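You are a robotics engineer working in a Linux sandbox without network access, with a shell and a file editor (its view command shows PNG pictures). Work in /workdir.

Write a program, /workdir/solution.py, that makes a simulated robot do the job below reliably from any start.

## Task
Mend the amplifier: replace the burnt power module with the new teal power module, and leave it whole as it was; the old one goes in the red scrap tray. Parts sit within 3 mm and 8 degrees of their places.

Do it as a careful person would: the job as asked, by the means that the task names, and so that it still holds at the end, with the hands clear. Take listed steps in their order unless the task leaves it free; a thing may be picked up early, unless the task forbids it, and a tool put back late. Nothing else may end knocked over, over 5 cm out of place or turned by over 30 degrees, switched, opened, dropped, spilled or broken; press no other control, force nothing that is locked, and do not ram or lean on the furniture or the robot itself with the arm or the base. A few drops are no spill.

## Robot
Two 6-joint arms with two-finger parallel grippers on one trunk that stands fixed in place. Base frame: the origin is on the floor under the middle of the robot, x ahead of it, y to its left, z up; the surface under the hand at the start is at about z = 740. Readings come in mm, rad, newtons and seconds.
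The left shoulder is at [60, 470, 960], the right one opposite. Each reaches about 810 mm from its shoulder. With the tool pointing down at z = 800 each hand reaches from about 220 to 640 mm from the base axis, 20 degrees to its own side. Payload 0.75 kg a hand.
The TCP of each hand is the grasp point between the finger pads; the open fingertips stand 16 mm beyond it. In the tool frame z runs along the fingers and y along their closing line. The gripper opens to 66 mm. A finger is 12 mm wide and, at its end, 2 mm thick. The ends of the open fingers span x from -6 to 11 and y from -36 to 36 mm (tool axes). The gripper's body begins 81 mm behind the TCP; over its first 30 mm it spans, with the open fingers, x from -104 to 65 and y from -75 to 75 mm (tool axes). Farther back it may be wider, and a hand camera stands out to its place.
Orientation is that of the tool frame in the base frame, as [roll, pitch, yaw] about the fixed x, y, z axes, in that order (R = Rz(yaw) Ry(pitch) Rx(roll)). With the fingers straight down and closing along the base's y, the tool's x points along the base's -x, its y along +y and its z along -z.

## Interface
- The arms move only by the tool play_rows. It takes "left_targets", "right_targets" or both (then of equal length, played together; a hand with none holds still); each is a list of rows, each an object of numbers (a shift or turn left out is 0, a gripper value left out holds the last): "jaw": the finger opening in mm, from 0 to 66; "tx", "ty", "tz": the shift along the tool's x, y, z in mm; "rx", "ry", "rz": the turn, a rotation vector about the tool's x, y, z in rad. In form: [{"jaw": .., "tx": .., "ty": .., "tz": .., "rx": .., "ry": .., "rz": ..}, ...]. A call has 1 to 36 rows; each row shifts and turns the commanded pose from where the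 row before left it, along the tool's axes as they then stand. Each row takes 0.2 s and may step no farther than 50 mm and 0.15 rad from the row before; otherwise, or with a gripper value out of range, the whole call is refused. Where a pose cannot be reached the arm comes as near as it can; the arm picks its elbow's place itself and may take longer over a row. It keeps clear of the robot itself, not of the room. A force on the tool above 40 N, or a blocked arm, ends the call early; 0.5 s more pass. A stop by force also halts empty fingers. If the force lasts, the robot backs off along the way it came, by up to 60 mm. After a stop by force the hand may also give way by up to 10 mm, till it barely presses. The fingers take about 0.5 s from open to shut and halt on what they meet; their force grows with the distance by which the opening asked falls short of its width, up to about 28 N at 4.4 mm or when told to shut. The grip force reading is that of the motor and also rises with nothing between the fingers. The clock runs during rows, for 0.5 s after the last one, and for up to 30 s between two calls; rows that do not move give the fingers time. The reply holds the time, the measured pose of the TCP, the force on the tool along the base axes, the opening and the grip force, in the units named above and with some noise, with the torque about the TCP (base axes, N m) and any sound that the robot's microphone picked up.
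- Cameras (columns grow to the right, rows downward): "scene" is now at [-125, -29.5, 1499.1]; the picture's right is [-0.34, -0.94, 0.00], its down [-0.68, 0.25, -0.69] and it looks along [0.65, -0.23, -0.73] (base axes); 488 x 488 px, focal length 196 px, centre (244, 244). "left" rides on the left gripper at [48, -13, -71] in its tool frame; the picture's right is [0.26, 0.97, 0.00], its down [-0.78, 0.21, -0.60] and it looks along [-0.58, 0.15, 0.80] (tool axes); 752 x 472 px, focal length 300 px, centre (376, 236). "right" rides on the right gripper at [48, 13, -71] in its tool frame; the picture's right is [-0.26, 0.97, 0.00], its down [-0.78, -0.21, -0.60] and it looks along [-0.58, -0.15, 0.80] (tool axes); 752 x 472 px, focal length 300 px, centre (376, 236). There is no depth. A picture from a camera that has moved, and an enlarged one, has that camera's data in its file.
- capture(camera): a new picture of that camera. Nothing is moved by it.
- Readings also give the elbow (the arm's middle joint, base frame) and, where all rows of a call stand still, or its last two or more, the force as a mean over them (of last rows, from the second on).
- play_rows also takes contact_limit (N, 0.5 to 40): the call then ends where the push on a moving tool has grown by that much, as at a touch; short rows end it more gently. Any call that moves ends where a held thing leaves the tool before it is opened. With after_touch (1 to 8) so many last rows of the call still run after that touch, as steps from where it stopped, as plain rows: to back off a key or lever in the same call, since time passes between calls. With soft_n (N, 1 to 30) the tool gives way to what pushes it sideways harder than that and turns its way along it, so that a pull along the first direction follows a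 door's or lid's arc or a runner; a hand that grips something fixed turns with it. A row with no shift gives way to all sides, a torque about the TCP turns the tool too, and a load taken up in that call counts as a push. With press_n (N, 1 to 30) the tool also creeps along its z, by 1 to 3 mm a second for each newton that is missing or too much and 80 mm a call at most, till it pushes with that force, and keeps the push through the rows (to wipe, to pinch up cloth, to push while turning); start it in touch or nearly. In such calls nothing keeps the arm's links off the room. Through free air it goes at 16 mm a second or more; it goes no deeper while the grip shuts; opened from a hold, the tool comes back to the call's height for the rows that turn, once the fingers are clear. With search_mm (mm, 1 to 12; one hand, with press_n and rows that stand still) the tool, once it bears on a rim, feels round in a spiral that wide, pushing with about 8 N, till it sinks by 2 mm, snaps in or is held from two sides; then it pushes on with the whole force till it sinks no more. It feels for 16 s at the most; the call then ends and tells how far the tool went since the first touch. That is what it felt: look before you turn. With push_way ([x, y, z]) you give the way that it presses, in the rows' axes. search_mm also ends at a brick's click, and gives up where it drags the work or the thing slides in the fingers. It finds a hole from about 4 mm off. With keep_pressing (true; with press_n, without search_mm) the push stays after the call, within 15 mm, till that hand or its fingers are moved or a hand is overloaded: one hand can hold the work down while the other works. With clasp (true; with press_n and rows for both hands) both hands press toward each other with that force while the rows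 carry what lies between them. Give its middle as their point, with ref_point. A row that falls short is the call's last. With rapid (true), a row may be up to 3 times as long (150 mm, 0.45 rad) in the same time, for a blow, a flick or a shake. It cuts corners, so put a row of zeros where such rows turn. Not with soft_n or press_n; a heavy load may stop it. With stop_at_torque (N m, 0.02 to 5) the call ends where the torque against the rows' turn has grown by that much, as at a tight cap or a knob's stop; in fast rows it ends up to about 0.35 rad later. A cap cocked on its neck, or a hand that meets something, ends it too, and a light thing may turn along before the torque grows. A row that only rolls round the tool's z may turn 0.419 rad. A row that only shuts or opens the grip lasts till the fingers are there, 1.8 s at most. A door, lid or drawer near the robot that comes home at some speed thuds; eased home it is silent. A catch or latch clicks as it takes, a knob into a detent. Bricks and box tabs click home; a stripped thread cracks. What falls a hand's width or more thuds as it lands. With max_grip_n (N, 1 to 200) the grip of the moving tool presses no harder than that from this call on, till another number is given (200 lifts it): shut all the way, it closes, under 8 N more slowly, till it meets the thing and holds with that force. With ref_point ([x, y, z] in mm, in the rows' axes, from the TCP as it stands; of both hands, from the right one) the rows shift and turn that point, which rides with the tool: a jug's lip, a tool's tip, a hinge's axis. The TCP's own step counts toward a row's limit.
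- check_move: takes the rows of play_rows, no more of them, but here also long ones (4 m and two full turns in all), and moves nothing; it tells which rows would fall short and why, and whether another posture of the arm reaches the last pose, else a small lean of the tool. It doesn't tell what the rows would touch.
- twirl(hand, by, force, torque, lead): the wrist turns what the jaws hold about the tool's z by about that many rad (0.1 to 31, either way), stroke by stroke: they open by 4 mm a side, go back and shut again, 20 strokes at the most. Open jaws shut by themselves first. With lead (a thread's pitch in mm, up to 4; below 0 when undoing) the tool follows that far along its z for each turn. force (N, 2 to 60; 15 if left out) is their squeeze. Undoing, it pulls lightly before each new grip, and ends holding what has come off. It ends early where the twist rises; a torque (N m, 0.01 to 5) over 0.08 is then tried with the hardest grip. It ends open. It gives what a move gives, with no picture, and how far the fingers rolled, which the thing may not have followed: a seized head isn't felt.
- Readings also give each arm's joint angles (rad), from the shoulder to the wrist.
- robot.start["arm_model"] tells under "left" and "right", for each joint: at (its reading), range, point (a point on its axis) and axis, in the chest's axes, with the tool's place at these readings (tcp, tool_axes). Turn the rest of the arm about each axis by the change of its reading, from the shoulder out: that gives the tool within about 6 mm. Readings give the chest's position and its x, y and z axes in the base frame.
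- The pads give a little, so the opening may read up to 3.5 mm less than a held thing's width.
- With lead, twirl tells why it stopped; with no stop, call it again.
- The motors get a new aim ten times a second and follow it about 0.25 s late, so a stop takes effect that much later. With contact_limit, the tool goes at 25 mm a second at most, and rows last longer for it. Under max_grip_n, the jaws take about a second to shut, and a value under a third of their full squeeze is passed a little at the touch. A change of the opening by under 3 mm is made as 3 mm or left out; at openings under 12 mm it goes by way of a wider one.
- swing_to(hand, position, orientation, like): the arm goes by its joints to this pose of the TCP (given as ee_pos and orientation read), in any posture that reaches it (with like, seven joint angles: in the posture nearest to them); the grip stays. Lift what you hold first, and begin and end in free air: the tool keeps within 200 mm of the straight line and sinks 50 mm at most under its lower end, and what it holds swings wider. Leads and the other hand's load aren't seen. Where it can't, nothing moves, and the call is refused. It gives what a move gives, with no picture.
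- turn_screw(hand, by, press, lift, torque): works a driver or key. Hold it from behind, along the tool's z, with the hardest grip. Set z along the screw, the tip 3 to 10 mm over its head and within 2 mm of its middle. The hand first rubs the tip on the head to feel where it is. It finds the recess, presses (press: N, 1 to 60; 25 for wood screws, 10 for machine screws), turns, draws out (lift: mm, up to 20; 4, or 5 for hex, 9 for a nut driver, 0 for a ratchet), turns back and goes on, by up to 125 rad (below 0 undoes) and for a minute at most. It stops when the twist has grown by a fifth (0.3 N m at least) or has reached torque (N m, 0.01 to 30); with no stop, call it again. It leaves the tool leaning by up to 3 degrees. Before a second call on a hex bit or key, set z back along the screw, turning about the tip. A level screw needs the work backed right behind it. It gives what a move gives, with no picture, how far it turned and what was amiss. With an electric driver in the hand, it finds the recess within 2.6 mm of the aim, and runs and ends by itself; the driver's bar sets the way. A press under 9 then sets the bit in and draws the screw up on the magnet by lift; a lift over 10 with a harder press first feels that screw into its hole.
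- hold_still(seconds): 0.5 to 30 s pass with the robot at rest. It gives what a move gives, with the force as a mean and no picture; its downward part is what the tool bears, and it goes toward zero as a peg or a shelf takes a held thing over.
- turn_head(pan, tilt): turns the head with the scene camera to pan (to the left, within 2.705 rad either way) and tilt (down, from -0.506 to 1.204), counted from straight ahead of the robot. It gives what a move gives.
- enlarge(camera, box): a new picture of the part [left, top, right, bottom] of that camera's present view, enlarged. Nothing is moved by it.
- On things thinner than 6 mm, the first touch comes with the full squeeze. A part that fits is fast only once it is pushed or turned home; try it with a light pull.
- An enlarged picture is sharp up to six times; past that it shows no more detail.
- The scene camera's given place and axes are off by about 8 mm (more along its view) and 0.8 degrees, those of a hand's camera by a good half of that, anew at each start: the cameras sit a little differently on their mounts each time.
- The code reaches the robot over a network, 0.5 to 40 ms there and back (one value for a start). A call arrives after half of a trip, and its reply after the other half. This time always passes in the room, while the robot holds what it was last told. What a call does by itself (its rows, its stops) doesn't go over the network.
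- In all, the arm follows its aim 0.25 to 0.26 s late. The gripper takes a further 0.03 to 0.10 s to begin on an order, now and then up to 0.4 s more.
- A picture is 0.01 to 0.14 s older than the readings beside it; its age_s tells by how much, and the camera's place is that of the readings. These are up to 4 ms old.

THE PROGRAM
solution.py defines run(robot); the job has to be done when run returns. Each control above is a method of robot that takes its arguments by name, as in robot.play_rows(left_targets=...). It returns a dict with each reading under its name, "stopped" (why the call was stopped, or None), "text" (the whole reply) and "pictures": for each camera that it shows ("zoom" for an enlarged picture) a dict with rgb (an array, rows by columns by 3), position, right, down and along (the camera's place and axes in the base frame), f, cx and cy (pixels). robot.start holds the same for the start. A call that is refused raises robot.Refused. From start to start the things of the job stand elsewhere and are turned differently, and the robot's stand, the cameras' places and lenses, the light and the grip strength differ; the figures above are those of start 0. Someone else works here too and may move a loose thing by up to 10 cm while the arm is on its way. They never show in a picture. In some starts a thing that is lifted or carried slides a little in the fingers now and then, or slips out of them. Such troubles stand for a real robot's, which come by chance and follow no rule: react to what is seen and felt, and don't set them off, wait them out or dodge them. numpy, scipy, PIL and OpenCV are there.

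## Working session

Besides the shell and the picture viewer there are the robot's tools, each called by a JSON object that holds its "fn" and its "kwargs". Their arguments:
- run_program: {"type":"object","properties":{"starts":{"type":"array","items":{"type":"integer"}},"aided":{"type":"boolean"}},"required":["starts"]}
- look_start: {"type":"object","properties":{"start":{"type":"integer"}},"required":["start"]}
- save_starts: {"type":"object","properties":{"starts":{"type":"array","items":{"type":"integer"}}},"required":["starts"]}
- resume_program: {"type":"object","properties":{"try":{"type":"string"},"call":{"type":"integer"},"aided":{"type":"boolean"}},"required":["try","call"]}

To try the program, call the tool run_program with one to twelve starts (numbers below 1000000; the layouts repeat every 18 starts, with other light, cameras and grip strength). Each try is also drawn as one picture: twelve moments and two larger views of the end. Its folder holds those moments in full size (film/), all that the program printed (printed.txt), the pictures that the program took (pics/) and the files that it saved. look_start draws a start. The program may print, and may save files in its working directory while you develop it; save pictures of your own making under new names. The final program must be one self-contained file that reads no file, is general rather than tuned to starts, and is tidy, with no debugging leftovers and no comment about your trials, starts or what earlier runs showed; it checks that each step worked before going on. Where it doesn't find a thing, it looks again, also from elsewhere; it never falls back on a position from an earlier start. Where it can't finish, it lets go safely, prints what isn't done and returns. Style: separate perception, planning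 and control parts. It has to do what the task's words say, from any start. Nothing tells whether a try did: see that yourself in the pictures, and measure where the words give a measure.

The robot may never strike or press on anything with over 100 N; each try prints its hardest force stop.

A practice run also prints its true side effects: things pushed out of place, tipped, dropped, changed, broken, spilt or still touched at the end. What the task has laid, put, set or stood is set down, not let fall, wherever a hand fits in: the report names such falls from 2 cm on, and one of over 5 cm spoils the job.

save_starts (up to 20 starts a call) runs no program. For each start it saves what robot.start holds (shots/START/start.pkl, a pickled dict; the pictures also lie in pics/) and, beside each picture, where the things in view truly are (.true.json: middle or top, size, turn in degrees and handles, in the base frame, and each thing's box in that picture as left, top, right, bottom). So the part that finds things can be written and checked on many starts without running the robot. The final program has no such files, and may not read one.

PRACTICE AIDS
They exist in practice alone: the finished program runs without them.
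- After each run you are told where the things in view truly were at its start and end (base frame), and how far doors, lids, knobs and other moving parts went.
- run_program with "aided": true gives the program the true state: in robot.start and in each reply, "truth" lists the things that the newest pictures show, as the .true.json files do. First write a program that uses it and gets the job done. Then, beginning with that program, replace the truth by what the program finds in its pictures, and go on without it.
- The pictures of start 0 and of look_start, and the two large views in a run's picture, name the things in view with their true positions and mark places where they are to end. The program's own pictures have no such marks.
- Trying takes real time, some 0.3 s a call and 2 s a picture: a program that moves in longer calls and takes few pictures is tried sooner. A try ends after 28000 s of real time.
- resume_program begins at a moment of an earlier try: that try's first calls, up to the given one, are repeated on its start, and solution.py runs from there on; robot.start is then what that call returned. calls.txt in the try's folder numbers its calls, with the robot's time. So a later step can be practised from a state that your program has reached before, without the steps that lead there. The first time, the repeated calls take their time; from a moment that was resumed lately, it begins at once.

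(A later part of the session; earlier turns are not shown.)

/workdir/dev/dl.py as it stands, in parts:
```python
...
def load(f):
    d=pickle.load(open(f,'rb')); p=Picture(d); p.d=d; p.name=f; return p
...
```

```bash
cd /workdir; cat src/50_chain.py src/60_arm.py src/65_eye.py
```

```text
# ---------------------------------------------------------------------------
# Planning: the arm's kinematics
# ---------------------------------------------------------------------------

def gap(goal, now):
    """Shift and turn from one pose to another, along the base axes."""
    return np.r_[goal[:3, 3] - now[:3, 3], turn_of(goal @ inverse(now))]


def pointing_down(position, yaw):
    """The tool's pose with the fingers straight down; at yaw 0 they close along the base's y."""
    return flat(*position, yaw) @ np.diag([-1.0, 1, -1, 1])


class Chain:
    """An arm's six moving joints."""

    def __init__(self, model, chest):
        self.moving = [k for k, axis in enumerate(model["axis"]) if np.any(axis)]
        self.at, self.range, axes, points = (
            np.array(model[key], float)[self.moving] for key in ("at", "range", "axis", "point"))
        self.axes, self.points = unit(axes), points + chest
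        self.tool = pose(np.add(model["tcp"], chest), Rotation.from_matrix(np.transpose(model["tool_axes"])).as_rotvec())

    def forward(self, angles):
        """The tool's pose and its Jacobian."""
        link, axes, points = np.eye(4), [], []
        for axis, point, change in zip(self.axes, self.points, angles - self.at):
            axes.append(link[:3, :3] @ axis)
            points.append(carry(link, point))
            turn = pose(turn=axis * change)
            link = link @ shifted(turn, point - carry(turn, point))
        tool = link @ self.tool
        return tool, np.vstack([np.cross(axes, tool[:3, 3] - np.array(points)).T, np.transpose(axes)])

    def solve(self, goal, angles):
        """Joint angles near the given ones that give this pose, or None."""
        for _ in range(40):
            tool, jacobian = self.forward(angles)
            miss = gap(goal, tool)
            if np.abs(miss * LEVER).max() < 0.005:
                return angles if np.all((angles > self.range[:, 0]) & (angles < self.range[:, 1])) else None
            step = np.linalg.lstsq(jacobian, miss, rcond=None)[0]
            angles = angles + step / max(1.0, np.abs(step).max() / 0.3)
        return None


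LEVER = np.array([1, 1, 1, 100, 100, 100.0])     # mm that a unit of each part of a gap counts as
# ---------------------------------------------------------------------------
# Control: one arm
# ---------------------------------------------------------------------------

SHOULDER = 1
SLACK = np.radians([0.08, 0, 0.15, 0.08, 0.08, 0.1])         # how far a moving joint trails its aim
SHOULDER_LAG = {1: np.radians([0.05, -0.4]), -1: np.radians([-1.5, -2.8])}   # likewise, near and far
SAG = np.radians([0, 0, -0.45, 0, 0.05, 0])
NEAR_AND_FAR = (290, 560)
STIFFNESS = np.array([200, 260, 330, 80, 100, 30]) * 1e3     # N mm / rad
FINE = spread((0.5, 0.5, 2.0), (0.7, 0.7, 0.4))              # how near a hand has to get to its goal
FAIR = spread((1.5, 1.5, 3), 1.0)


class Trouble(Exception):
    """A step did not work."""


class Arm:
    """Moves a hand along straight lines. The joints are soft and stick, so each is aimed beyond
    its goal by the lag that it has shown when moving that way."""

    def __init__(self, robot, side):
        self.robot, self.side = robot, side
        self.chain = Chain(robot.start["arm_model"][side], np.round(robot.start["chest position"]))
        self.offsets = np.zeros(6)      # true joint angles less the read ones
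        self.way = np.ones(6)
        self.trim = {1: np.zeros(6), -1: np.zeros(6)}
        self.sounds = []
        self._note(robot.start)
        self.aim = self.angles.copy()

    def _note(self, reply):
        def reading(name):
            return np.array(reply[f"{self.side}_{name}"], float)

        self.read_pose = pose(reading("ee_pos"), Rotation.from_euler("xyz", reading("orientation")).as_rotvec())
        self.angles = reading("joint angles")[self.chain.moving]
        self.angles = self.angles_at(self.read_pose)
        self.opening, self.force = float(reading("gripper_width")), reading("contact_force")
        self.stopped = reply["stopped"]
        if reply.get("heard"):
            self.sounds.append(str(reply["heard"]))

    def angles_at(self, read_pose):
        angles = self.chain.solve(read_pose, self.angles)
        return self.angles if angles is None else angles

    @property
    def tool(self):
        return self.chain.forward(self.angles + self.offsets)[0]

    def _usual_lag(self, angles):
        reach = np.linalg.norm((self.chain.forward(angles)[0][:3, 3] - self.chain.points[SHOULDER])[:2])
        lag = SLACK * self.way + SAG
        lag[SHOULDER] = np.interp(reach, NEAR_AND_FAR, SHOULDER_LAG[self.way[SHOULDER]])
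        return lag

    def _aim_for(self, angles, before):
        change = angles - before
        self.way = np.where(np.abs(change) > 5e-4, np.sign(change), self.way)
        return angles + self._usual_lag(angles) + self.trim[self.way[SHOULDER]]

    def _learn(self, gain):
        seen = np.clip(self.aim - self.angles - self._usual_lag(self.angles), -0.04, 0.04)
        change = gain * (seen - self.trim[self.way[SHOULDER]])
        self.trim[self.way[SHOULDER]] += change
        self.trim[-self.way[SHOULDER]] += np.where(np.arange(6) == SHOULDER, 0, change)

    def _send(self, aims, rest=0):
        """Play these joint aims, one a row."""
        rows, here = [], self.chain.forward(self.aim)[0]
        for aim in aims:
            there = self.chain.forward(aim)[0]
            size = six(inverse(here) @ there)
            parts = int(max(np.linalg.norm(size[:3]) / 48, np.linalg.norm(size[3:]) / 0.145)) + 1
            for step in between(here, there, parts):
                rows.append(dict(zip(("tx", "ty", "tz", "rx", "ry", "rz"), six(inverse(here) @ step).tolist())))
                here = step
        rows += [{}] * rest
        for first in range(0, len(rows), 36):
            self._note(self.robot.play_rows(**{f"{self.side}_targets": rows[first:first + 36]}))
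            if self.stopped:
                self.aim = self.angles + self._usual_lag(self.angles)
                raise Trouble(self.stopped)
        self.aim = aims[-1]

    def anchor(self):
        """Make the commanded pose a known one; the hand has to be in free air."""
        goal = self.chain.forward(self.aim)[0]
        like = np.zeros(7)
        like[self.chain.moving] = self.aim
        self._note(self.robot.swing_to(
            hand=self.side, position=goal[:3, 3].tolist(), like=like.tolist(),
            orientation=Rotation.from_matrix(goal[:3, :3]).as_euler("xyz").tolist()))

    def glide(self, *goals, pace=30, free=True):
        """Go through these poses along straight lines, by `pace` mm a row."""
        aims, here, angles = [], self.tool, self.angles
        for goal in goals:
            size = gap(goal, here)
            count = int(max(np.linalg.norm(size[:3]), np.linalg.norm(size[3:]) * 250) / pace) + 1
            for step in between(here, goal, count):
                ahead = self.chain.solve(step, angles + self.offsets)
                if ahead is None:
                    raise Trouble("a pose is out of the arm's reach")
                aims.append(self._aim_for(ahead - self.offsets, angles))
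                angles = ahead - self.offsets
            here = goal
        self._send(aims, rest=1)
        if free:
            self._learn(0.7)

    def nudge(self, goal, within=FINE, free=True):
        """One small correction, which spares the shoulder a change of direction where it can."""
        tool, jacobian = self.chain.forward(self.angles + self.offsets)
        miss, jacobian = gap(goal, tool) / within, jacobian / within[:, None]
        change = np.linalg.solve(jacobian, miss)
        if change[SHOULDER] * self.way[SHOULDER] < 0:
            jacobian[:, SHOULDER] = 0
            without = np.linalg.lstsq(jacobian, miss, rcond=None)[0]
            if np.abs(miss - jacobian @ without).max() < 0.8:
                change = without
        self._send([self._aim_for(self.angles + change, self.angles)], rest=1)
        if free:
            self._learn(0.45)

    def settle(self, goal, within=FINE, tries=8):
        """Correct till the hand is at the goal; tells whether it got there."""
        for _ in range(tries):
            if self.is_at(goal, within):
                return True
            self.nudge(goal, within)
        return self.is_at(goal, within)

    def lean(self, goal, force):
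        """Aim at the goal and add a force straight up (down, if below 0) on what stops the hand."""
        tool, jacobian = self.chain.forward(self.angles + self.offsets)
        angles = self.angles + np.linalg.solve(jacobian, gap(goal, tool))
        heading = np.linalg.solve(jacobian, np.r_[EZ * 10 * np.sign(force), 0, 0, 0])
        self._send([self._aim_for(angles, angles - heading) + jacobian[2] * force / STIFFNESS], rest=1)

    def relax(self):
        """Stop pushing: the shoulder's friction then holds the hand where it is."""
        aims = [self._aim_for(self.angles, self.angles - way * 0.01 * np.eye(6)[SHOULDER]) for way in (-1, 1)]
        self._send([np.mean(aims, 0) - SLACK * self.way])

    def is_at(self, goal, within):
        return bool(np.all(np.abs(gap(goal, self.tool)) < within))

    def jaws(self, opening):
        self._note(self.robot.play_rows(**{f"{self.side}_targets": [{"jaw": float(opening)}]}))
# ---------------------------------------------------------------------------
# Perception: the hand camera
# ---------------------------------------------------------------------------

class Eye:
    """The camera on a hand. Its place on the hand is measured on the fingers' outlines."""

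    def __init__(self, robot, arm):
        self.robot, self.arm = robot, arm
        self.lens = Picture(robot.start["pictures"][arm.side])
        self.mount = inverse(arm.read_pose) @ self.lens.pose

    def look(self, points=None):
        """A view; enlarged round these points in the room, if any are given."""
        place = self.arm.tool @ self.mount
        box = None if points is None else frame_round(self.lens, carry(inverse(place), points))
        if box is None:
            data = self.robot.capture(camera=self.arm.side)["pictures"][self.arm.side]
        else:
            data = self.robot.enlarge(camera=self.arm.side, box=box)["pictures"]["zoom"]
        return View(Picture(data), place, [(finger_solids(round(self.arm.opening)), inverse(self.mount))])

    def measure_mount(self):
        given, views = inverse(self.mount), []
        for opening in (30, 66):
            self.arm.jaws(opening)
            views.append((self.look().picture, finger_shape(self.arm.opening)))
        rough = search(*views[-1], given @ scatter(spread(5, 0.3), 4000), spread(10, 0.5), blur=5)
        fit = refine(views, rough.seen, given, spread(4, 0.3), reaches=(5, 3, 3, 2))
        if fit.share > 0.7:
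            self.mount = inverse(fit.seen)
        return fit.share > 0.7


def frame_round(lens, points):
    """The box of the picture that holds these points, or None if it is nearly the whole."""
    pixels = np.clip(lens.project(points), 0, lens.size)
    part = max((np.ptp(pixels, axis=0) / lens.size).max(), 0.2)
    if part > 0.8:
        return None
    half = part * lens.size / 2
    middle = np.clip((pixels.min(0) + pixels.max(0)) / 2, half, lens.size - half)
    return [int(round(v)) for v in (*(middle - half), *(middle + half))]


def measure_offsets(chain, sightings, height):
    """The joints' offsets, from sightings (read angles, pose in the tool's frame) of one thing
    that lies level at a known height."""
    def misses(x):
        gaps = [gap(flat(x[6], x[7], height, x[8]), chain.forward(angles + x[:6])[0] @ seen) for angles, seen in sightings]
        return np.r_[(np.array(gaps) / spread(0.6, 0.2)).ravel(), x[:6] / np.radians([0.3, 1.5, 2, 3, 3, 3])]

    first = chain.forward(sightings[0][0])[0] @ sightings[0][1]
    start = np.r_[np.zeros(6), first[:2, 3], yaw_of(first)]
    best = least_squares(misses, start, loss="soft_l1", f_scale=2.0, x_scale=[0.01] * 6 + [1, 1, 0.01])
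    return best.x[:6], flat(best.x[6], best.x[7], height, best.x[8]), best.fun
```

```bash
cd /workdir; cat dev/dl.py dev/rec.py; cat dev/e5.py dev/e6.py dev/e7.py dev/e8.py
```

```text
import glob,pickle,sys,os
sys.path.insert(0,'/workdir')
from mont import mont
for _f in sorted(glob.glob('/workdir/src/*.py')): exec(compile(open(_f).read(),_f,'exec'))
np.set_printoptions(precision=2,suppress=True,linewidth=200)
def load(f):
    d=pickle.load(open(f,'rb')); p=Picture(d); p.d=d; p.name=f; return p
def draw(p,items,k=1,gamma=1):
    im=(255*(p.rgb[:,:,::-1]/255.)**gamma).astype('u1'); im=cv2.resize(im,None,fx=k,fy=k,interpolation=cv2.INTER_CUBIC)
    for n,it in enumerate(items):
        shape,seen=it[:2]; rows=shape.visible(seen,it[2] if len(it)>2 else ())
        for u in p.project(carry(seen,rows[:,0])):
            if abs(u).max()<1e4: cv2.circle(im,(int((u[0]*k-.5)*16),int((u[1]*k-.5)*16)),12,[(0,0,255),(255,0,255),(0,255,255),(255,128,0)][n%4],-1,cv2.LINE_AA,4)
    return im
def rect(p,seen,z,x0,x1,y0,y1,res,gamma=1,grid=10,axes=(0,1,2)):
    xs=np.arange(x0,x1,res)+res/2; ys=np.arange(y0,y1,res)+res/2
    X,Y=np.meshgrid(xs,ys,indexing='ij'); P=np.zeros(X.shape+(3,)); P[...,axes[0]]=X; P[...,axes[1]]=Y; P[...,axes[2]]=z
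    im=sample(p.plain,p.project(carry(seen,P)))[:,:,::-1]; im=(255*(im/255.)**gamma).astype('u1').copy()
    if grid:
        for x in range(int(np.ceil(x0/grid))*grid,int(x1),grid):
            v=int((x-x0)/res); cv2.line(im,(0,v),(12,v),(0,0,255),1); cv2.putText(im,str(x),(14,v+4),0,.4,(0,0,255),1)
            for y in range(int(np.ceil(y0/grid))*grid,int(y1),grid): cv2.circle(im,(int((y-y0)/res),v),1,(0,0,255),-1)
        for y in range(int(np.ceil(y0/grid))*grid,int(y1),grid):
            u=int((y-y0)/res); cv2.line(im,(u,0),(u,12),(0,0,255),1); cv2.putText(im,str(y),(u-10,24),0,.4,(0,0,255),1)
    return im
def dsix(T): s=six(T); s[3:]=np.degrees(s[3:]); return s
def read_pose(r,h='right'):
    T=np.eye(4); T[:3,:3]=Rotation.from_euler('xyz',r[h+'_orientation']).as_matrix(); T[:3,3]=r[h+'_ee_pos']; return T

CAM0=np.eye(4); CAM0[:3,:3]=Rotation.from_matrix(np.array([[-0.256,0.967,0],[-0.776,-0.2055,-0.597],[-0.577,-0.153,0.802]]).T).as_matrix(); CAM0[:3,3]=[48,12.8,-70.9]
def fit_params(build,q0,obs,fixed=(),iters=4,reach=3,verbose=True,sigma=None,per_pic=False):
    """obs: list of [pictures, seen, screens, (prior)]"""
    q=dict(q0); names=[k for k in q if k not in fixed]; sigma=spread(20,5) if sigma is None else sigma
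    for it in range(iters):
        cache={}
        def get(p):
            key=id(p) if per_pic else 0
            if key not in cache:
                a=(p,) if per_pic else ()
                shape=build(*a,**q); cache[key]=shape,np.stack([(build(*a,**{**q,k:q[k]+1e-5}).data[:,0]-shape.data[:,0])/1e-5 for k in names],-1),{r.tobytes():i for i,r in enumerate(shape.data)}
            return cache[key]
        H=np.eye(len(names))*1.; g=np.zeros(len(names)); shares=[]
        for o in obs:
            prior=o[3] if len(o)>3 else o[1]
            fit=refine([(p,get(p)[0]) for p in o[0]],o[1],prior,sigma,o[2],(5,3,3)); o[1]=fit.seen; shares.append(fit.share); seen=o[1]
            Js=[];Ms=[];Ws=[]
            for p in o[0]:
                shape,D,key=get(p)
                rows=shape.visible(seen,o[2]); idx=np.array([key[r.tobytes()] for r in rows])
                pts,px,n=project_edges(p,rows,seen[:3,:3],seen[:3,3]); keep=p.inside(px,8)
                if keep.sum()<5: continue
                off,clear=find_edges(p,px[keep],n[keep],rows[keep,3],reach)
                ray=pts[keep,:2]/pts[keep,2:]; n=n[keep]
                pull=np.column_stack([n,-np.sum(n*ray,1)])*(p.f/pts[keep,2])[:,None]@seen[:3,:3]
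                Js.append(np.hstack([pull,np.cross(rows[keep,0],pull),np.einsum('ni,nik->nk',pull,D[idx[keep]])])); Ms.append(off); Ws.append(clear/(1+(off/(reach/3))**2)**2)
            if not Js: continue
            J=np.vstack(Js); m=np.concatenate(Ms); w=np.concatenate(Ws)
            A=J.T*w@J; b=J.T@(w*m); A[:6,:6]+=np.diag(sigma**-2); b[:6]-=six(inverse(prior)@seen)/sigma**2; Ai=np.linalg.inv(A[:6,:6])
            H+=A[6:,6:]-A[6:,:6]@Ai@A[:6,6:]; g+=b[6:]-A[6:,:6]@Ai@b[:6]
        st=np.linalg.solve(H,g)
        for k,s in zip(names,st): q[k]+=s
    if verbose:
        sd=np.sqrt(np.diag(np.linalg.inv(H)))
        print(' '.join(f'{k}={q[k]:.2f}({s:.2f})' for k,s in zip(names,sd))); print('shares',np.array(shares))
    return q
def calib(d):
    ps=[load(f) for f in sorted(glob.glob(d+'/p*_f.pkl'))[:3]]
    js=[p.d['read']['right_gripper_width'] for p in ps]
    f=search(ps[0],finger_shape(js[0]),inverse(CAM0)@scatter(spread(5,0.3),4000),spread(10,0.5),blur=5)
    f=refine([(p,finger_shape(j)) for p,j in zip(ps,js)],f.seen,inverse(CAM0),spread(4,.3),reaches=(5,3,3,2))
    return f.seen
def scr(p,tool): return [(finger_solids(round(p.d['read']['right_gripper_width'])),tool)]
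def plot(series,title='',size=(640,400),dots=True):
    W,H=size; im=np.full((H,W,3),255,np.uint8)
    xs=np.concatenate([np.ravel(s[0]) for s in series]); ys=np.concatenate([np.ravel(s[1]) for s in series])
    x0,x1,y0,y1=xs.min(),xs.max()+1e-9,ys.min(),ys.max()+1e-9
    f=lambda x,y:(int(45+(x-x0)/(x1-x0)*(W-55)),int(H-22-(y-y0)/(y1-y0)*(H-42)))
    def ticks(a,b):
        s=10**np.floor(np.log10((b-a)/4)); s*=[k for k in(1,2,5,10) if (b-a)/(s*k)<=10][0]; return np.arange(np.ceil(a/s)*s,b,s)
    for t in ticks(x0,x1): cv2.line(im,f(t,y0),f(t,y1),(220,)*3); cv2.putText(im,f'{t:.4g}',(f(t,y0)[0]-12,H-6),0,.38,(0,0,0))
    for t in ticks(y0,y1): cv2.line(im,f(x0,t),f(x1,t),(220,)*3); cv2.putText(im,f'{t:.4g}',(2,f(x0,t)[1]+4),0,.38,(0,0,0))
    for n,s in enumerate(series):
        c=[(200,0,0),(0,0,220),(0,150,0),(200,0,200),(0,160,200),(0,0,0)][n%6]; P=[f(x,y) for x,y in zip(*s[:2])]
        if len(s)<3: cv2.polylines(im,[np.array(P)],False,c,1,cv2.LINE_AA)
        if dots:
            for p in P: cv2.circle(im,p,2,c,-1)
    cv2.putText(im,title,(50,14),0,.5,(0,0,0)); return im
def view(f):
    p=load(f); v=View(p,p.pose,p.d.get('mat',None) if 'mat' in p.d else mat_tint(p),[(finger_solids(round(p.d['opening'])),inverse(p.d['mount']))]); v.d=p.d; v.tool=p.pose@inverse(p.d['mount']); return v

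def sview(f):
    p=load(f); return View(p,p.pose,mat_tint(p))
"""Recording wrapper for exploration: keeps every view with the arm's state."""
from dl import *
class Rec:
    def __init__(s,robot,tag=''):
        s.robot=robot; s.out=open('log.txt','w',buffering=1); s.n=0; s.truth={}; s.note(robot.start)
        s.arm=Arm(robot,'right'); s.eye=Eye(robot,s.arm)
    def note(s,r):
        for t in r.get('truth',[]) or []:
            if 'centre' in t: s.truth[t['name']]=t
    def log(s,*a): print(*a,file=s.out)
    def show(s,tag,T=None):
        a=s.arm; g=dsix(np.eye(4))
        if T is not None: g=gap(T,a.tool); g[3:]=np.degrees(g[3:])
        s.log(tag,'at',a.tool[:3,3].round(1),'miss',g.round(1),'lag',np.degrees(a.aim-a.angles).round(1),'F',a.force,'w',a.opening,a.sounds); a.sounds=[]
    def look(s,tag,points=None):
        v=s.eye.look(points); s.n+=1; p=v.picture
        name=f'v{s.n:03d}_{tag}'
        pickle.dump(dict(rgb=p.rgb,f=p.f,cx=p.centre[0],cy=p.centre[1],position=v.place[:3,3],right=v.place[:3,0],down=v.place[:3,1],along=v.place[:3,2],mount=s.eye.mount,opening=s.arm.opening,angles=s.arm.angles,offsets=s.arm.offsets),open(name+'.pkl','wb'))
        cv2.imwrite(name+'.png',p.rgb[:,:,::-1]); return v
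    def save(s,**kw):
        a=s.arm; pickle.dump(dict(arm={k:v for k,v in a.__dict__.items() if k!='robot'},eye={k:v for k,v in s.eye.__dict__.items() if k not in('robot','arm')},**kw),open('state.pkl','wb'))
def restore(robot,f):
    d=pickle.load(open(f,'rb')); s=Rec.__new__(Rec); s.robot=robot; s.out=open('log.txt','w',buffering=1); s.n=100; s.truth={}
    s.arm=Arm.__new__(Arm); s.arm.__dict__.update(d['arm']); s.arm.robot=robot
    s.eye=Eye.__new__(Eye); s.eye.__dict__.update(d['eye']); s.eye.robot=robot; s.eye.arm=s.arm
    return s,d
def G(obj,x=0,y=0,z=0,yaw=90): return obj@pointing_down((x,y,z),np.radians(yaw))
def level(T): return flat(*T[:3,3],yaw_of(T))
def box(T,lo,hi): return carry(T,corners(lo,hi))
def pull(x):
    a=x.arm; T=a.tool
    for F in np.arange(1,30,2.):
        a.lean(T,F); x.show(f'pull {F}',T)
        if a.tool[2,3]>T[2,3]+6: break
def put(x,T):
    a=x.arm; a.glide(shifted(T,[0,0,5]),pace=6); x.show('near',T)
    for F in (2,5): a.lean(T,-F); x.show(f'set {F}',T)
    a.relax()
def other(x,robot,start,side='left'):
    """a second recorder for the other arm, after a resume"""
    class R: pass
    now=robot.play_rows(**{side+'_targets':[{}]}); r=R(); r.start={**start,**{k:v for k,v in now.items() if k!='pictures'}}
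    s=Rec.__new__(Rec); s.robot=robot; s.out=x.out; s.n=200
    s.arm=Arm(r,side); s.arm.robot=robot
    r.start=start; a0=Arm(r,side); s.eye=Eye(r,a0); s.eye.robot=robot; s.eye.arm=s.arm
    return s
def scene(robot,name,box=(180,170,320,310)):
    cv2.imwrite(name+'.png',robot.enlarge(camera='scene',box=list(box))['pictures']['zoom']['rgb'][:,:,::-1])
def slant(case,x,y,z,az,th):
    return case@pointing_down((x,y,z),np.radians(az))@pose(turn=(0,-np.radians(th),0))
MODB=[block((-16,-22,-12),(16,22,-.5))]
def both(x,tag,case,shape,grip,solids,slack=spread(1.5,.7)):
    a=x.arm; v=x.look(tag); g=v.locate(shape,a.tool@grip,spread(1,1),spread(3,2.5)); 
    c=v.locate(case_shape(),case,slack,spread(5,1),[(solids,g.pose)])
    grip=inverse(a.tool)@g.pose
    x.log('  ',tag,'held %.2f'%g.share,g.count,dsix(pointing_down((0,0,0),np.pi/2)@grip),'case %.2f'%c.share,c.count,dsix(c.pose),'rel',dsix(inverse(c.pose)@g.pose))
    return c.pose,grip
def refresh(x):
    a=x.arm; a._note(a.robot.play_rows(**{a.side+'_targets':[{}]})); a.aim=a.angles+a._usual_lag(a.angles); a.anchor()
import sys; sys.path.insert(0,'/workdir/dev')
from rec import *
def pull(x,T):
    a=x.arm; T=a.tool
    for F in np.arange(1,30,2.):
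        a.lean(T,F); x.show(f'pull {F}',T)
        if a.tool[2,3]>T[2,3]+5: break
def put(x,T):
    a=x.arm; a.glide(shifted(T,[0,0,5]),pace=6); x.show('near',T)
    for F in (2,5,8): a.lean(T,-F); x.show(f'set {F}',T)
    a.relax(); x.show('relax',T)
def run(robot):
    x=Rec(robot); a=x.arm
    L=Arm(robot,'left'); L.glide(pointing_down([280,300,1000],0))
    a.anchor()
    a.glide(pointing_down([330,-430,900],0)); x.log('mount',x.eye.measure_mount(),x.eye.mount[:3,3])
    lid=flat(*x.truth['amplifier lid']['centre'][:2],803); S=[]
    for n,(dx,dy,dz,yaw) in enumerate(((-100,-20,110,0),(-60,-90,100,45),(0,-140,100,90),(0,-50,70,90))):
        a.glide(G(lid,dx,dy,dz,yaw)); v=x.look('lid'); f=v.locate(lid_shape(),lid,spread(8,2.5) if n==0 else spread(4,1),spread(30,8))
        S.append((a.angles,x.eye.mount@f.seen)); a.offsets,lid,res=measure_offsets(a.chain,S,803)
        x.log('lid',f.share,f.count,dsix(lid),np.degrees(a.offsets),res[:-6].round(1))
    v=x.look('lid'); lid=v.locate(lid_shape(),lid,spread(2,.5),spread(5,2)).pose; x.log(dsix(lid))
    a.jaws(36); T=G(lid,0,2.8,20); a.glide(shifted(T,[0,0,35])); a.settle(shifted(T,[0,0,35]),FAIR); a.glide(T,pace=10); x.log(a.settle(T)); x.show('lid',T)
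    v=x.look('lid'); x.log(dsix(v.locate(lid_shape(),lid,spread(2,.5),spread(5,2)).pose))
    a.jaws(0); x.show('grip',T)
    pull(x,T)
    a.glide(shifted(T,[0,0,70]),pace=10); x.show('up',shifted(T,[0,0,70])); x.look('lidheld')
    P=flat(lid[0,3]+10,-520,749); T=G(P,0,2.8,20)
    a.glide(shifted(T,[0,0,120])); a.glide(shifted(T,[0,0,20])); a.settle(shifted(T,[0,0,20]),FAIR)
    put(x,T)
    a.jaws(36); x.show('open',T); a.glide(shifted(T,[0,0,100]),pace=15)
    case=shifted(lid,[0,0,-3]); a.glide(G(case,0,-80,100),G(case,0,-50,40)); a.jaws(56)
    v=x.look('case'); case=v.locate(case_shape(),case,spread(3,1),spread(8,2)).pose; x.log('case',dsix(case))
    sink=case@flat(0,-28,-28); v=x.look('sink',box(sink,(-25,-43,0),(25,43,20))); f=v.locate(sink_shape(),sink,spread(1,.5),spread(3,1)); x.log('sink',f.share,dsix(inverse(sink)@f.pose))
    T=G(sink,0,2.8,20); a.glide(shifted(T,[0,0,30])); a.settle(shifted(T,[0,0,30]),FAIR); a.glide(T,pace=10); x.log(a.settle(T)); x.show('sink',T); x.look('sinkpre')
    a.jaws(0); x.show('grip',T)
    pull(x,T)
    x.look('sinkheld')
    a.glide(shifted(T,[0,0,70]),pace=10); x.show('up',shifted(T,[0,0,70])); x.look('sinkheld')
    P=flat(lid[0,3]-110,-470,740); T=G(P,0,2.8,20)
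    a.glide(shifted(T,[0,0,110])); a.glide(shifted(T,[0,0,20])); a.settle(shifted(T,[0,0,20]),FAIR)
    put(x,T)
    a.jaws(56); a.glide(shifted(T,[0,0,100]),pace=15); x.look('parked')
    for dx,dy,dz,yaw in((0,-100,90,90),(-50,-40,60,20),(0,-50,30,90)):
        a.glide(G(case,dx,dy,dz,yaw)); x.look('case'); x.look('burnt',box(sink,(-25,-43,-20),(25,43,10)))
    burnt=case@flat(0,-28,-28); T=G(burnt,0,2.8,0); a.jaws(50); a.glide(shifted(T,[0,0,40])); a.settle(shifted(T,[0,0,40]),FAIR)
    x.save(case=case,lid=lid)
import sys; sys.path.insert(0,'/workdir/dev')
from rec import *
def run(robot):
    x,d=restore(robot,'/workdir/runs/013_start4/state.pkl'); a=x.arm; case=d['case']
    burnt=case@flat(0,-28,-28); T=G(burnt,0,2.8,3)
    a.glide(T,pace=10); x.log(a.settle(T)); x.show('pre',T); x.look('burntpre')
    a.jaws(0); x.show('grip',T); pull(x); x.look('burntheld')
    a.glide(shifted(T,[0,0,70]),pace=10); x.look('burntheld')
    tray=flat(475-8,-300+4,744)
    a.glide(G(tray,0,-40,130)); x.look('tray'); a.glide(G(tray,0,0,70)); x.look('tray')
    put(x,G(tray,0,0,23)); a.jaws(45); a.glide(G(tray,0,0,60),G(tray,0,-40,130),pace=15); a.jaws(66); x.look('tray')
    for dx,dy,dz,yaw in((0,-100,90,90),(-50,-40,60,20),(0,-50,30,90)):
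        a.glide(G(case,dx,dy,dz,yaw)); x.look('case'); x.look('socket',box(burnt,(-25,-43,-20),(25,43,10)))
    mod=flat(288-6,-157+3,760,np.radians(45))
    a.glide(G(case,0,-50,90))
    for dx,dy,dz,yaw in((0,-40,90,90),(0,-130,60,90),(-20,-20,60,0),(0,-20,50,90)):
        a.glide(G(mod,dx,dy,dz,yaw-45 if yaw==0 else yaw-0)if False else G(flat(*mod[:3,3]),dx,dy,dz,yaw)); x.look('new'); x.look('new',box(mod,(-35,-35,-20),(35,35,0)))
    x.save(case=case)
import sys; sys.path.insert(0,'/workdir/dev')
from rec import *
def run(robot):
    x,d=restore(robot,'/workdir/runs/013_start4/state.pkl'); a=x.arm; case=d['case']
    burnt=case@flat(0,-28,-28); T=G(burnt,0,2.8,3)
    a.glide(T,pace=10); x.log(a.settle(T)); x.show('pre',T)
    a.jaws(0); x.show('grip',T); x.save(case=case,T=T)
    for k in range(1,13):
        a.lean(shifted(T,[0,0,3*k]),5); a.robot.play_rows(right_targets=[{}]*2); heard=bool(a.sounds); x.show('up',T)
        v=x.look('up'); f=v.locate(case_shape(),case,spread(3,1.5),spread(10,4)); case=f.pose; x.log('   case',round(f.share,2),dsix(case))
        if heard: break
import sys; sys.path.insert(0,'/workdir/dev')
from rec import *
def run(robot):
    x,d=restore(robot,'/workdir/runs/013_start4/state.pkl'); a=x.arm; case=d['case']
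    a.glide(G(case,0,-50,90),G(case,0,-220,100))
    y=other(x,robot,pickle.load(open('/workdir/shots/4/start.pkl','rb'))); b=y.arm
    b.anchor(); b.glide(pointing_down([330,300,900],0)); x.log('mount',y.eye.measure_mount(),y.eye.mount[:3,3])
    S=[]; c=case
    for n,T in enumerate((G(case,-20,100,100,-70),G(case,0,50,60,-90),G(case,-50,20,80,-10),slant(case,-80,60,80,-30,20))):
        b.glide(T); v=y.look('case'); f=v.locate(case_shape(),c,spread(10,2.5) if n==0 else spread(4,1),spread(30,8))
        S.append((b.angles,y.eye.mount@f.seen)); b.offsets,c,res=measure_offsets(b.chain,S,800)
        x.log('case',f.share,f.count,dsix(c),np.degrees(b.offsets),res[:-6].round(1))
    H=slant(c,-58.5,45,0,-30,52)@pose((-12.5,0,4)); W=shifted(H,[-25,70,45])
    b.glide(W); y.look('hover'); b.jaws(0)
    burnt=case@flat(0,-28,-28); T=G(burnt,0,2.8,3)
    a.glide(G(case,0,-60,60),shifted(T,[0,0,40])); a.settle(shifted(T,[0,0,40]),FAIR); x.show('above',T)
    a.glide(T,pace=10); x.log(a.settle(T)); x.show('pre',T)
    a.jaws(0); x.show('grip',T); scene(robot,'s1')
    b.glide(shifted(H,[0,0,20]),pace=15); b.settle(shifted(H,[0,0,20]),FAIR); y.show('hover',H)
    b.glide(shifted(H,[0,0,5]),pace=6); y.show('near',H)
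    for F in (2,6,10): b.lean(H,-F); y.show(f'press {F}',H)
    y.look('pressed'); scene(robot,'s2')
    T=a.tool
    for F in range(2,26,2):
        a.lean(T,F); heard=bool(a.sounds); x.show(f'up {F}',T)
        v=x.look('up'); f=v.locate(case_shape(),case,spread(3,1.5),spread(10,4)); case=f.pose; x.log('   case',round(f.share,2),dsix(case))
        if heard or a.tool[2,3]>T[2,3]+12: break
```

```bash
cd /workdir; cat dev/e9.py dev/e10.py dev/e11.py dev/t18.py dev/t16.py dev/t17.py; ls runs runs/020_start0 2>/dev/null; ls runs/020_start3*; cat mont.py
```

```text
import sys; sys.path.insert(0,'/workdir/dev')
from rec import *
def run(robot):
    x,d=restore(robot,'/workdir/runs/014_start4/state.pkl'); a=x.arm; case=flat(394.4,-32.3,801)
    mod=flat(281,-153,762,np.radians(45))
    a.jaws(50); a.glide(G(mod,0,2.8,45)); v=x.look('new',box(mod,(-35,-35,-20),(35,35,0))); f=v.locate(new_module_shape(),mod,spread(3,(1,1,3)),spread(8,(.5,.5,5))); mod=level(f.pose); x.log(f.share,dsix(f.pose))
    T=G(mod,0,2.8,3); a.glide(shifted(T,[0,0,25])); a.settle(shifted(T,[0,0,25]),FAIR); a.glide(T,pace=10); x.log(a.settle(T)); x.show('pre',T)
    v=x.look('pre'); f=v.locate(new_module_shape(),mod,spread(1,1),spread(3,2)); x.log(f.share,dsix(f.pose))
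    a.jaws(0); x.show('grip',T); grip=inverse(a.tool)@mod
    a.glide(shifted(T,[0,0,90]),G(case,0,-28,30))
    case,grip=both(x,'over',case,new_module_shape(),grip,MODB,spread(3,1))
    for h in (30,12):
        T=level(case)@flat(0,-28,-28+h)@inverse(grip); a.glide(T,pace=8); x.log(a.settle(T,FINE if h<20 else FAIR)); x.show(f'h{h}',T)
        case,grip=both(x,'near',case,new_module_shape(),grip,MODB)
    x.save(case=case,grip=grip)
    T=level(case)@flat(0,-28,-28+11)@inverse(grip); a.settle(T); x.show('fine',T)
    for h,F in((7,1),(4,2),(0,2),(0,6),(0,10),(0,14),(0,18),(0,22)):
        T=level(case)@flat(0,-28,-28+h)@inverse(grip); a.lean(T,-F); heard=bool(a.sounds); x.show(f'lean {h} {F}',T)
        case,grip=both(x,'press',case,new_module_shape(),grip,MODB)
        if heard: break
    a.relax(); a.jaws(50); x.show('open',T); a.glide(shifted(T,[0,0,60]),pace=10)
    both(x,'after',case,new_module_shape(),inverse(a.tool)@case@flat(0,-28,-28),MODB)
import sys; sys.path.insert(0,'/workdir/dev')
from rec import *
SB=[block((-20,-38,0),(20,38,3.5)),block((-20,-23,0),(20,23,20))]
LB=[block((-60,-88,-3),(60,88,-.5))]
def run(robot):
    x,d=restore(robot,'/workdir/runs/018_start4/state.pkl'); a=x.arm; case=d['case']; refresh(x)
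    sink=flat(295,-470,741); a.glide(G(case,0,-28,80),G(sink,0,0,130),G(sink,0,-10,80)); a.jaws(56)
    v=x.look('sink',box(sink,(-40,-55,0),(40,55,20))); f=v.locate(sink_shape(),sink,spread(4,(.5,.5,2)),spread(8,(.5,.5,5))); sink=level(f.pose); x.log(f.share,dsix(f.pose))
    T=G(sink,0,2.8,20); a.glide(shifted(T,[0,0,25])); a.settle(shifted(T,[0,0,25]),FAIR); a.glide(T,pace=10); x.log(a.settle(T)); x.show('pre',T)
    a.jaws(0); x.show('grip',T); grip=inverse(a.tool)@sink
    a.glide(shifted(T,[0,0,110]),G(case,0,-28,70),G(case,0,-28,40))
    case,grip=both(x,'over',case,sink_shape(),grip,SB,spread(3,1))
    for h in (30,14):
        T=level(case)@flat(0,-28,-28+h)@inverse(grip); a.glide(T,pace=8); x.log(a.settle(T,FINE if h<20 else FAIR)); x.show(f'h{h}',T)
        case,grip=both(x,'near',case,sink_shape(),grip,SB)
    T=level(case)@flat(0,-28,-28+13)@inverse(grip); a.settle(T); x.show('fine',T)
    for h,F in((8,1),(4,2),(0,2),(0,6),(0,10),(0,14),(0,18),(0,22)):
        T=level(case)@flat(0,-28,-28+h)@inverse(grip); a.lean(T,-F); heard=bool(a.sounds); x.show(f'lean {h} {F}',T)
        case,grip=both(x,'press',case,sink_shape(),grip,SB)
        if heard: break
    a.relax(); a.jaws(56); x.show('open',T); a.glide(shifted(T,[0,0,30]),G(case,0,2.8,30),pace=10)
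    case,_=both(x,'after',case,sink_shape(),inverse(a.tool)@case@flat(0,-28,-28),SB)
    lid=flat(415,-520,750); a.glide(G(case,0,0,90),G(lid,0,0,140),G(lid,0,-30,80)); a.jaws(36)
    v=x.look('lid'); f=v.locate(lid_shape(),lid,spread(4,(.5,.5,2)),spread(8,(.5,.5,5))); lid=level(f.pose); x.log(f.share,dsix(f.pose))
    T=G(lid,0,2.8,20); a.glide(shifted(T,[0,0,35])); a.settle(shifted(T,[0,0,35]),FAIR); a.glide(T,pace=10); x.log(a.settle(T)); x.show('pre',T)
    a.jaws(0); x.show('grip',T); grip=inverse(a.tool)@lid
    a.glide(shifted(T,[0,0,120]),G(case,-110,0,70),G(case,-115,20,50))
    both(x,'side',case,lid_shape(),grip,LB); a.glide(G(case,-100,-60,80)); both(x,'side',case,lid_shape(),grip,LB); a.glide(G(case,0,-190,70)); both(x,'side',case,lid_shape(),grip,LB)
    a.glide(G(case,0,0,70))
    for h in (30,10):
        T=level(case)@flat(0,0,2.4+h)@inverse(grip); a.glide(T,pace=8); x.log(a.settle(T,FINE if h<20 else FAIR)); x.show(f'h{h}',T)
        _,grip=both(x,'near',case,lid_shape(),grip,LB)
    x.save(case=case,grip=grip)
    T=level(case)@flat(0,0,2.4+9)@inverse(grip); a.settle(T); x.show('fine',T)
    for h,F in((5,1),(2,2),(0,2),(0,6),(0,10),(0,14),(0,18),(0,22)):
        T=level(case)@flat(0,0,2.4+h)@inverse(grip); a.lean(T,-F); heard=bool(a.sounds); x.show(f'lean {h} {F}',T)
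        _,grip=both(x,'press',case,lid_shape(),grip,LB); x.log('      lid',dsix(inverse(case)@a.tool@grip))
        if heard: break
    a.relax(); a.jaws(36); x.show('open',T); a.glide(shifted(T,[0,0,50]),G(case,-60,-90,100,45),pace=15); x.look('end'); scene(robot,'s1')
import sys; sys.path.insert(0,'/workdir/dev')
from rec import *
def run(robot):
    x=Rec(robot); a=x.arm
    L=Arm(robot,'left'); L.glide(pointing_down([280,300,1000],0))
    a.anchor(); a.glide(pointing_down([300,-480,920],0))
    lens=Picture(robot.start['pictures']['scene'])
    r=robot.enlarge(camera='scene',box=frame_round(lens,carry(inverse(lens.pose),corners((180,-640,740),(680,180,740))))); x.note(r)
    pickle.dump(dict(r['pictures']['zoom']),open('scene.pkl','wb')); pickle.dump(x.truth,open('truth.pkl','wb'))
    x.log('mount',x.eye.measure_mount(),x.eye.mount[:3,3])
    m=x.truth['teal power module']['centre']; l=x.truth['amplifier lid']['centre']; t=x.truth['red scrap tray']['centre']
    a.glide(pointing_down([t[0]-10,t[1]-30,900],np.pi/2)); x.look('tray')
    a.glide(pointing_down([m[0]-10,m[1]-30,890],np.pi/2)); x.look('module'); x.look('module',box(flat(*m),(-60,-60,0),(60,60,0)))
    a.glide(pointing_down([l[0]-40,l[1]-130,920],np.radians(70))); x.look('lid')
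    a.glide(pointing_down([330,-280,1040],0)); x.look('survey')
from rec import *
A=((180,-660),(760,180)); ims=[]
for d in sorted(glob.glob('runs/020_*')):
    th=pickle.load(open(d+'/truth.pkl','rb')); v=sview(d+'/scene.pkl')
    pts,room=v.bare_mat(A); e=v.backdrop(A); _,c,_=v.top_view(TABLE,A)
    im=np.zeros(room.shape+(3,),'u1'); im[...,1]=np.clip(room*4+60*(room>0),0,255); im[...,2]=200*(np.linalg.norm(c-PAPER[:2],axis=-1)<PAPER[2])
    if e is not None: cv2.line(im,*[tuple(((p-A[0])/CELL).astype(int)[::-1].tolist()) for p in e],(255,255,0),2)
    if 'leaflet' in th:
        t=th['leaflet']; print(d[-2:],np.round(e),carry(flat(*t['centre'],np.radians(t['yaw'])),[(210,-96,0),(-210,-96,0)])[:,:2].round().ravel()) if e is None else print(d[-2:],np.round(e).ravel(),carry(flat(*t['centre'],np.radians(t['yaw'])),[(210,-96,0),(-210,-96,0)])[:,:2].round().ravel())
    ims.append(im[::-1,::-1].copy())
mont(ims,'tmp/m.png',4,336)
from rec import *
import time
BENCH=((200,-620),(640,150))
def rep(f,t,z):
    if f is None: return 'NONE'
    return '%.2f(%3.0f %3.0f %3.0f|%3.0f t%2.0f)'%(f.share,*(f.pose[:3,3]-[*t['centre'][:2],z]),np.degrees(wrap(yaw_of(f.pose)-np.radians(t['yaw']+90),np.pi)),np.degrees(tilt_of(f.pose)))
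K={LID:('amplifier lid',802),NEW:('teal power module',760),TRAY:('red scrap tray',766),CARRIER:('module carrier',752)}
for d in sorted(glob.glob('runs/020_*')):
    th=pickle.load(open(d+'/truth.pkl','rb')); t0=time.time()
    v=sview(d+'/scene.pkl'); print(d[-2:],*[rep(v.find(T,BENCH,z),th[k],z) for T,(k,z) in K.items()],end=' | ')
    for f,T in (('v004_lid',LID),('v002_module',NEW),('v003_module',NEW),('v001_tray',TRAY)):
        k,z=K[T]; c=np.array(th[k]['centre'][:2]); print(rep(view(f'{d}/{f}.pkl').find(T,(c-120,c+120),z),th[k],z),end=' ')
    print('%.1fs'%(time.time()-t0))
from rec import *
BENCH=((200,-620),(640,150)); ims=[]
for d in sorted(glob.glob('runs/020_*')):
    th=pickle.load(open(d+'/truth.pkl','rb')); v=sview(d+'/scene.pkl'); out=[]
    for T,k in ((NEW,'teal power module'),(CARRIER,'module carrier'),(LID,'amplifier lid')):
      for f in v.sightings(T,BENCH,802 if T is LID else None): out.append('%3.0f:%.2f'%(np.linalg.norm(f.pose[:2,3]-th[k]['centre'][:2]),f.share))
      out.append('|')
    for n in ('v002_module','v004_lid','v005_survey'):
      v=view(f'{d}/{n}.pkl')
      for T,k in ((NEW,'teal power module'),(CARRIER,'module carrier')):
        f=v.find(T,BENCH); out.append('   -    ' if f is None else '%3.0f:%.2f'%(np.linalg.norm(f.pose[:2,3]-th[k]['centre'][:2]),f.share))
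    print(d[-2:],*out)
runs:
002_start0
003_start0
004_start16
005_start16
006_start0
006_start12
006_start16
006_start3
006_start4
006_start9
007_start0
007_start16
008_start4
009_start4
010_start16
010_start4
011_start4
012_start4
013_start4
014_start4
015_start4
016_start4
017_start4
018_start4
019_start4
020_start19
020_start20
020_start21
020_start24
020_start25
020_start26
020_start27
020_start28
020_start31
020_start33
020_start34
020_start35
runs/020_start31:
calls.txt
film
film.png
log.txt
pics
printed.txt
scene.pkl
solution.py
truth.pkl
v001_tray.pkl
v001_tray.png
v002_module.pkl
v002_module.png
v003_module.pkl
v003_module.png
v004_lid.pkl
v004_lid.png
v005_survey.pkl
v005_survey.png

runs/020_start33:
calls.txt
film
film.png
log.txt
pics
printed.txt
scene.pkl
solution.py
truth.pkl
v001_tray.pkl
v001_tray.png
v002_module.pkl
v002_module.png
v003_module.pkl
v003_module.png
v004_lid.pkl
v004_lid.png
v005_survey.pkl
v005_survey.png

runs/020_start34:
calls.txt
film
film.png
log.txt
pics
printed.txt
scene.pkl
solution.py
truth.pkl
v001_tray.pkl
v001_tray.png
v002_module.pkl
v002_module.png
v003_module.pkl
v003_module.png
v004_lid.pkl
v004_lid.png
v005_survey.pkl
v005_survey.png

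runs/020_start35:
calls.txt
film
film.png
log.txt
pics
printed.txt
scene.pkl
solution.py
truth.pkl
v001_tray.pkl
v001_tray.png
v002_module.pkl
v002_module.png
v003_module.pkl
v003_module.png
v004_lid.pkl
v004_lid.png
v005_survey.pkl
v005_survey.png
import sys,cv2,numpy as np,os
def mont(files,out,cols=3,w=None):
    ims=[cv2.imread(f) if isinstance(f,str) else f for f in files]
    if w is None: w=min(max(i.shape[1] for i in ims),2000//cols)
    res=[]
    for f,im in zip(files,ims):
        im=cv2.resize(im,(w,int(im.shape[0]*w/im.shape[1])),interpolation=cv2.INTER_AREA if w<im.shape[1] else cv2.INTER_CUBIC)
        if isinstance(f,str): cv2.putText(im,'/'.join(f.split('/')[-3::2])[-32:],(4,14),0,0.45,(0,255,255),1)
        res.append(im)
    rows=[]
    for k in range(0,len(res),cols):
        row=res[k:k+cols]; h=max(i.shape[0] for i in row)
        row=[np.pad(i,((0,h-i.shape[0]),(0,0),(0,0))) for i in row]
        row+= [np.zeros((h,w,3),np.uint8)]*(cols-len(row))
        rows.append(np.hstack(row))
    cv2.imwrite(out,np.vstack(rows))
if __name__=='__main__':
    mont(sys.argv[3:],sys.argv[1],int(sys.argv[2]))
```

View /workdir/start0/pics/000_scene.png

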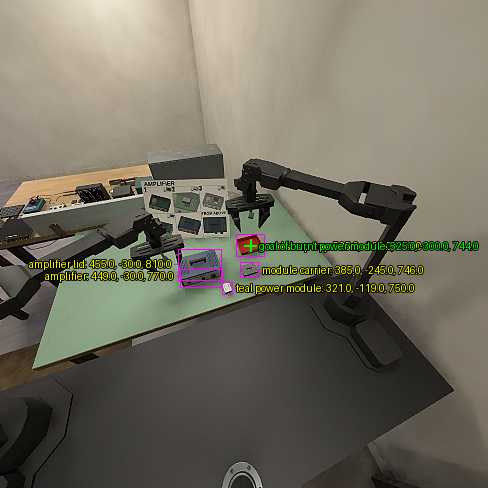

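```bash
cd /workdir; cat shots/0/pics/000_scene.true.json | head -c 2500; echo; python3 - <<'E'
import json,glob
for s in range(18):
    th={}
    for f in glob.glob(f'shots/{s}/pics/*.true.json'):
        d=json.load(open(f)); d=d if isinstance(d,list) else d.get('things',d)
        for t in d:
            if 'centre' in t: th[t['name']]=t
    print(s,*['%s(%d %d %d|%d)'%(k.split()[-1][:4],*th[k]['centre'],th[k]['yaw']) for k in ('amplifier lid','teal power module','module carrier','red scrap tray','leaflet') if k in th])
E
cat runs/019_start4/calls.txt | tail -5; cat runs/019_start4/printed.txt | tail; ls runs/019_start4/pics | head
```

```text
{"time_s": 0.0, "things": [{"name": "teal power module", "centre": [321.0, -119.0, 750.0], "size": [44.0, 32.0, 20.0], "yaw": 3.0, "tilt": 0, "foot_top_z": [740.0, 760.0], "box": [222, 282, 232, 294]}, {"name": "amplifier lid", "centre": [455.0, -30.0, 810.0], "size": [176.0, 120.0, 32.0], "yaw": -90.0, "tilt": 0, "foot_top_z": [794.0, 827.0], "box": [178, 249, 221, 280]}, {"name": "red scrap tray", "top": [525.0, -300.0, 744.0], "size": [106.0, 86.0], "yaw": -90.0}, {"name": "amplifier", "centre": [449.0, -30.0, 770.0], "size": [176.0, 132.0, 60.0], "yaw": -90.0, "tilt": 0, "foot_top_z": [740.0, 800.0], "box": [180, 269, 222, 287]}, {"name": "module carrier", "centre": [385.0, -245.0, 746.0], "size": [70.0, 56.0, 12.0], "yaw": -90.0, "tilt": 0, "foot_top_z": [740.0, 752.0], "box": [240, 262, 258, 277]}, {"name": "red scrap tray", "centre": [525.0, -300.0, 753.0], "size": [120.0, 100.0, 26.0], "yaw": -90.0, "tilt": 0, "foot_top_z": [740.0, 766.0], "box": [236, 234, 264, 256]}]}
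0 lid(455 -30 810|-90) modu(321 -119 750|3) carr(385 -245 746|-90) tray(525 -300 753|-90)
1 lid(455 -30 810|-90) modu(531 -175 750|20) carr(385 -245 746|-90) tray(525 -300 753|-90)
2 lid(405 -30 810|-90) modu(420 -188 750|-107) carr(335 -245 746|-90) tray(475 -300 753|-90) leaf(655 -100 873|-91)
3 lid(455 -30 810|-90) modu(419 -162 750|-146) carr(385 -245 746|-90) tray(525 -300 753|-90) leaf(750 -113 873|-75)
4 lid(405 -30 810|-90) modu(288 -157 750|135) carr(335 -245 746|-90) tray(475 -300 753|-90) leaf(685 -87 873|-94)
5 lid(405 -30 810|-90) modu(283 -154 750|26) carr(335 -245 746|-90) tray(475 -300 753|-90) leaf(703 -77 873|-79)
6 lid(405 -30 810|-90) modu(428 -198 750|-10) carr(335 -245 746|-90) tray(475 -300 753|-90) leaf(721 -83 873|-105)
7 lid(405 -30 810|-90) modu(340 -178 750|98) carr(290 -208 746|-101) tray(475 -300 753|-90) leaf(646 -5 873|-87)
8 lid(405 -30 810|-90) modu(338 -309 750|79) carr(335 -245 746|-90) tray(475 -300 753|-90) leaf(627 79 873|-77)
9 lid(355 -30 810|-90) modu(314 -347 750|61) carr(285 -245 746|-90) tray(425 -300 753|-90) leaf(611 26 873|-106)
10 lid(455 -30 810|-90) modu(529 -176 750|-93) carr(385 -245 746|-90) tray(525 -300 753|-90)
11 lid(355 -30 810|-90) modu(281 -169 750|140) carr(285 -245 746|-90) tray(425 -300 753|-90) leaf(674 -9 873|-93)
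12 lid(405 -30 810|-90) modu(289 -129 750|25) carr(335 -245 746|-90) tray(475 -300 753|-90) leaf(651 -80 873|-93)
13 lid(455 -30 810|-90) modu(397 -172 752|54) carr(362 -219 746|-88) tray(525 -300 753|-90) leaf(756 -119 873|-98)
14 lid(405 -30 810|-90) modu(296 -160 750|-111) carr(335 -245 746|-90) tray(475 -300 753|-90) leaf(647 89 873|-77)
15 lid(455 -30 810|-90) modu(414 -169 750|96) carr(385 -245 746|-90) tray(525 -300 753|-90) leaf(664 14 873|-82)
16 lid(355 -30 810|-90) modu(456 -140 750|-131) carr(285 -245 746|-90) tray(425 -300 753|-90) leaf(665 -119 873|-102)
17 lid(455 -30 810|-90) modu(328 -133 750|131) carr(385 -245 746|-90) tray(494 -211 753|170)
258 261.8 s play_rows
259 262.7 s play_rows
260 267.1 s play_rows
261 267.1 s capture
262 267.2 s enlarge
203_right.json
203_right.png
209_zoom.json
209_zoom.png
218_right.json
218_right.png
221_right.json
221_right.png
225_right.json
225_right.png
```

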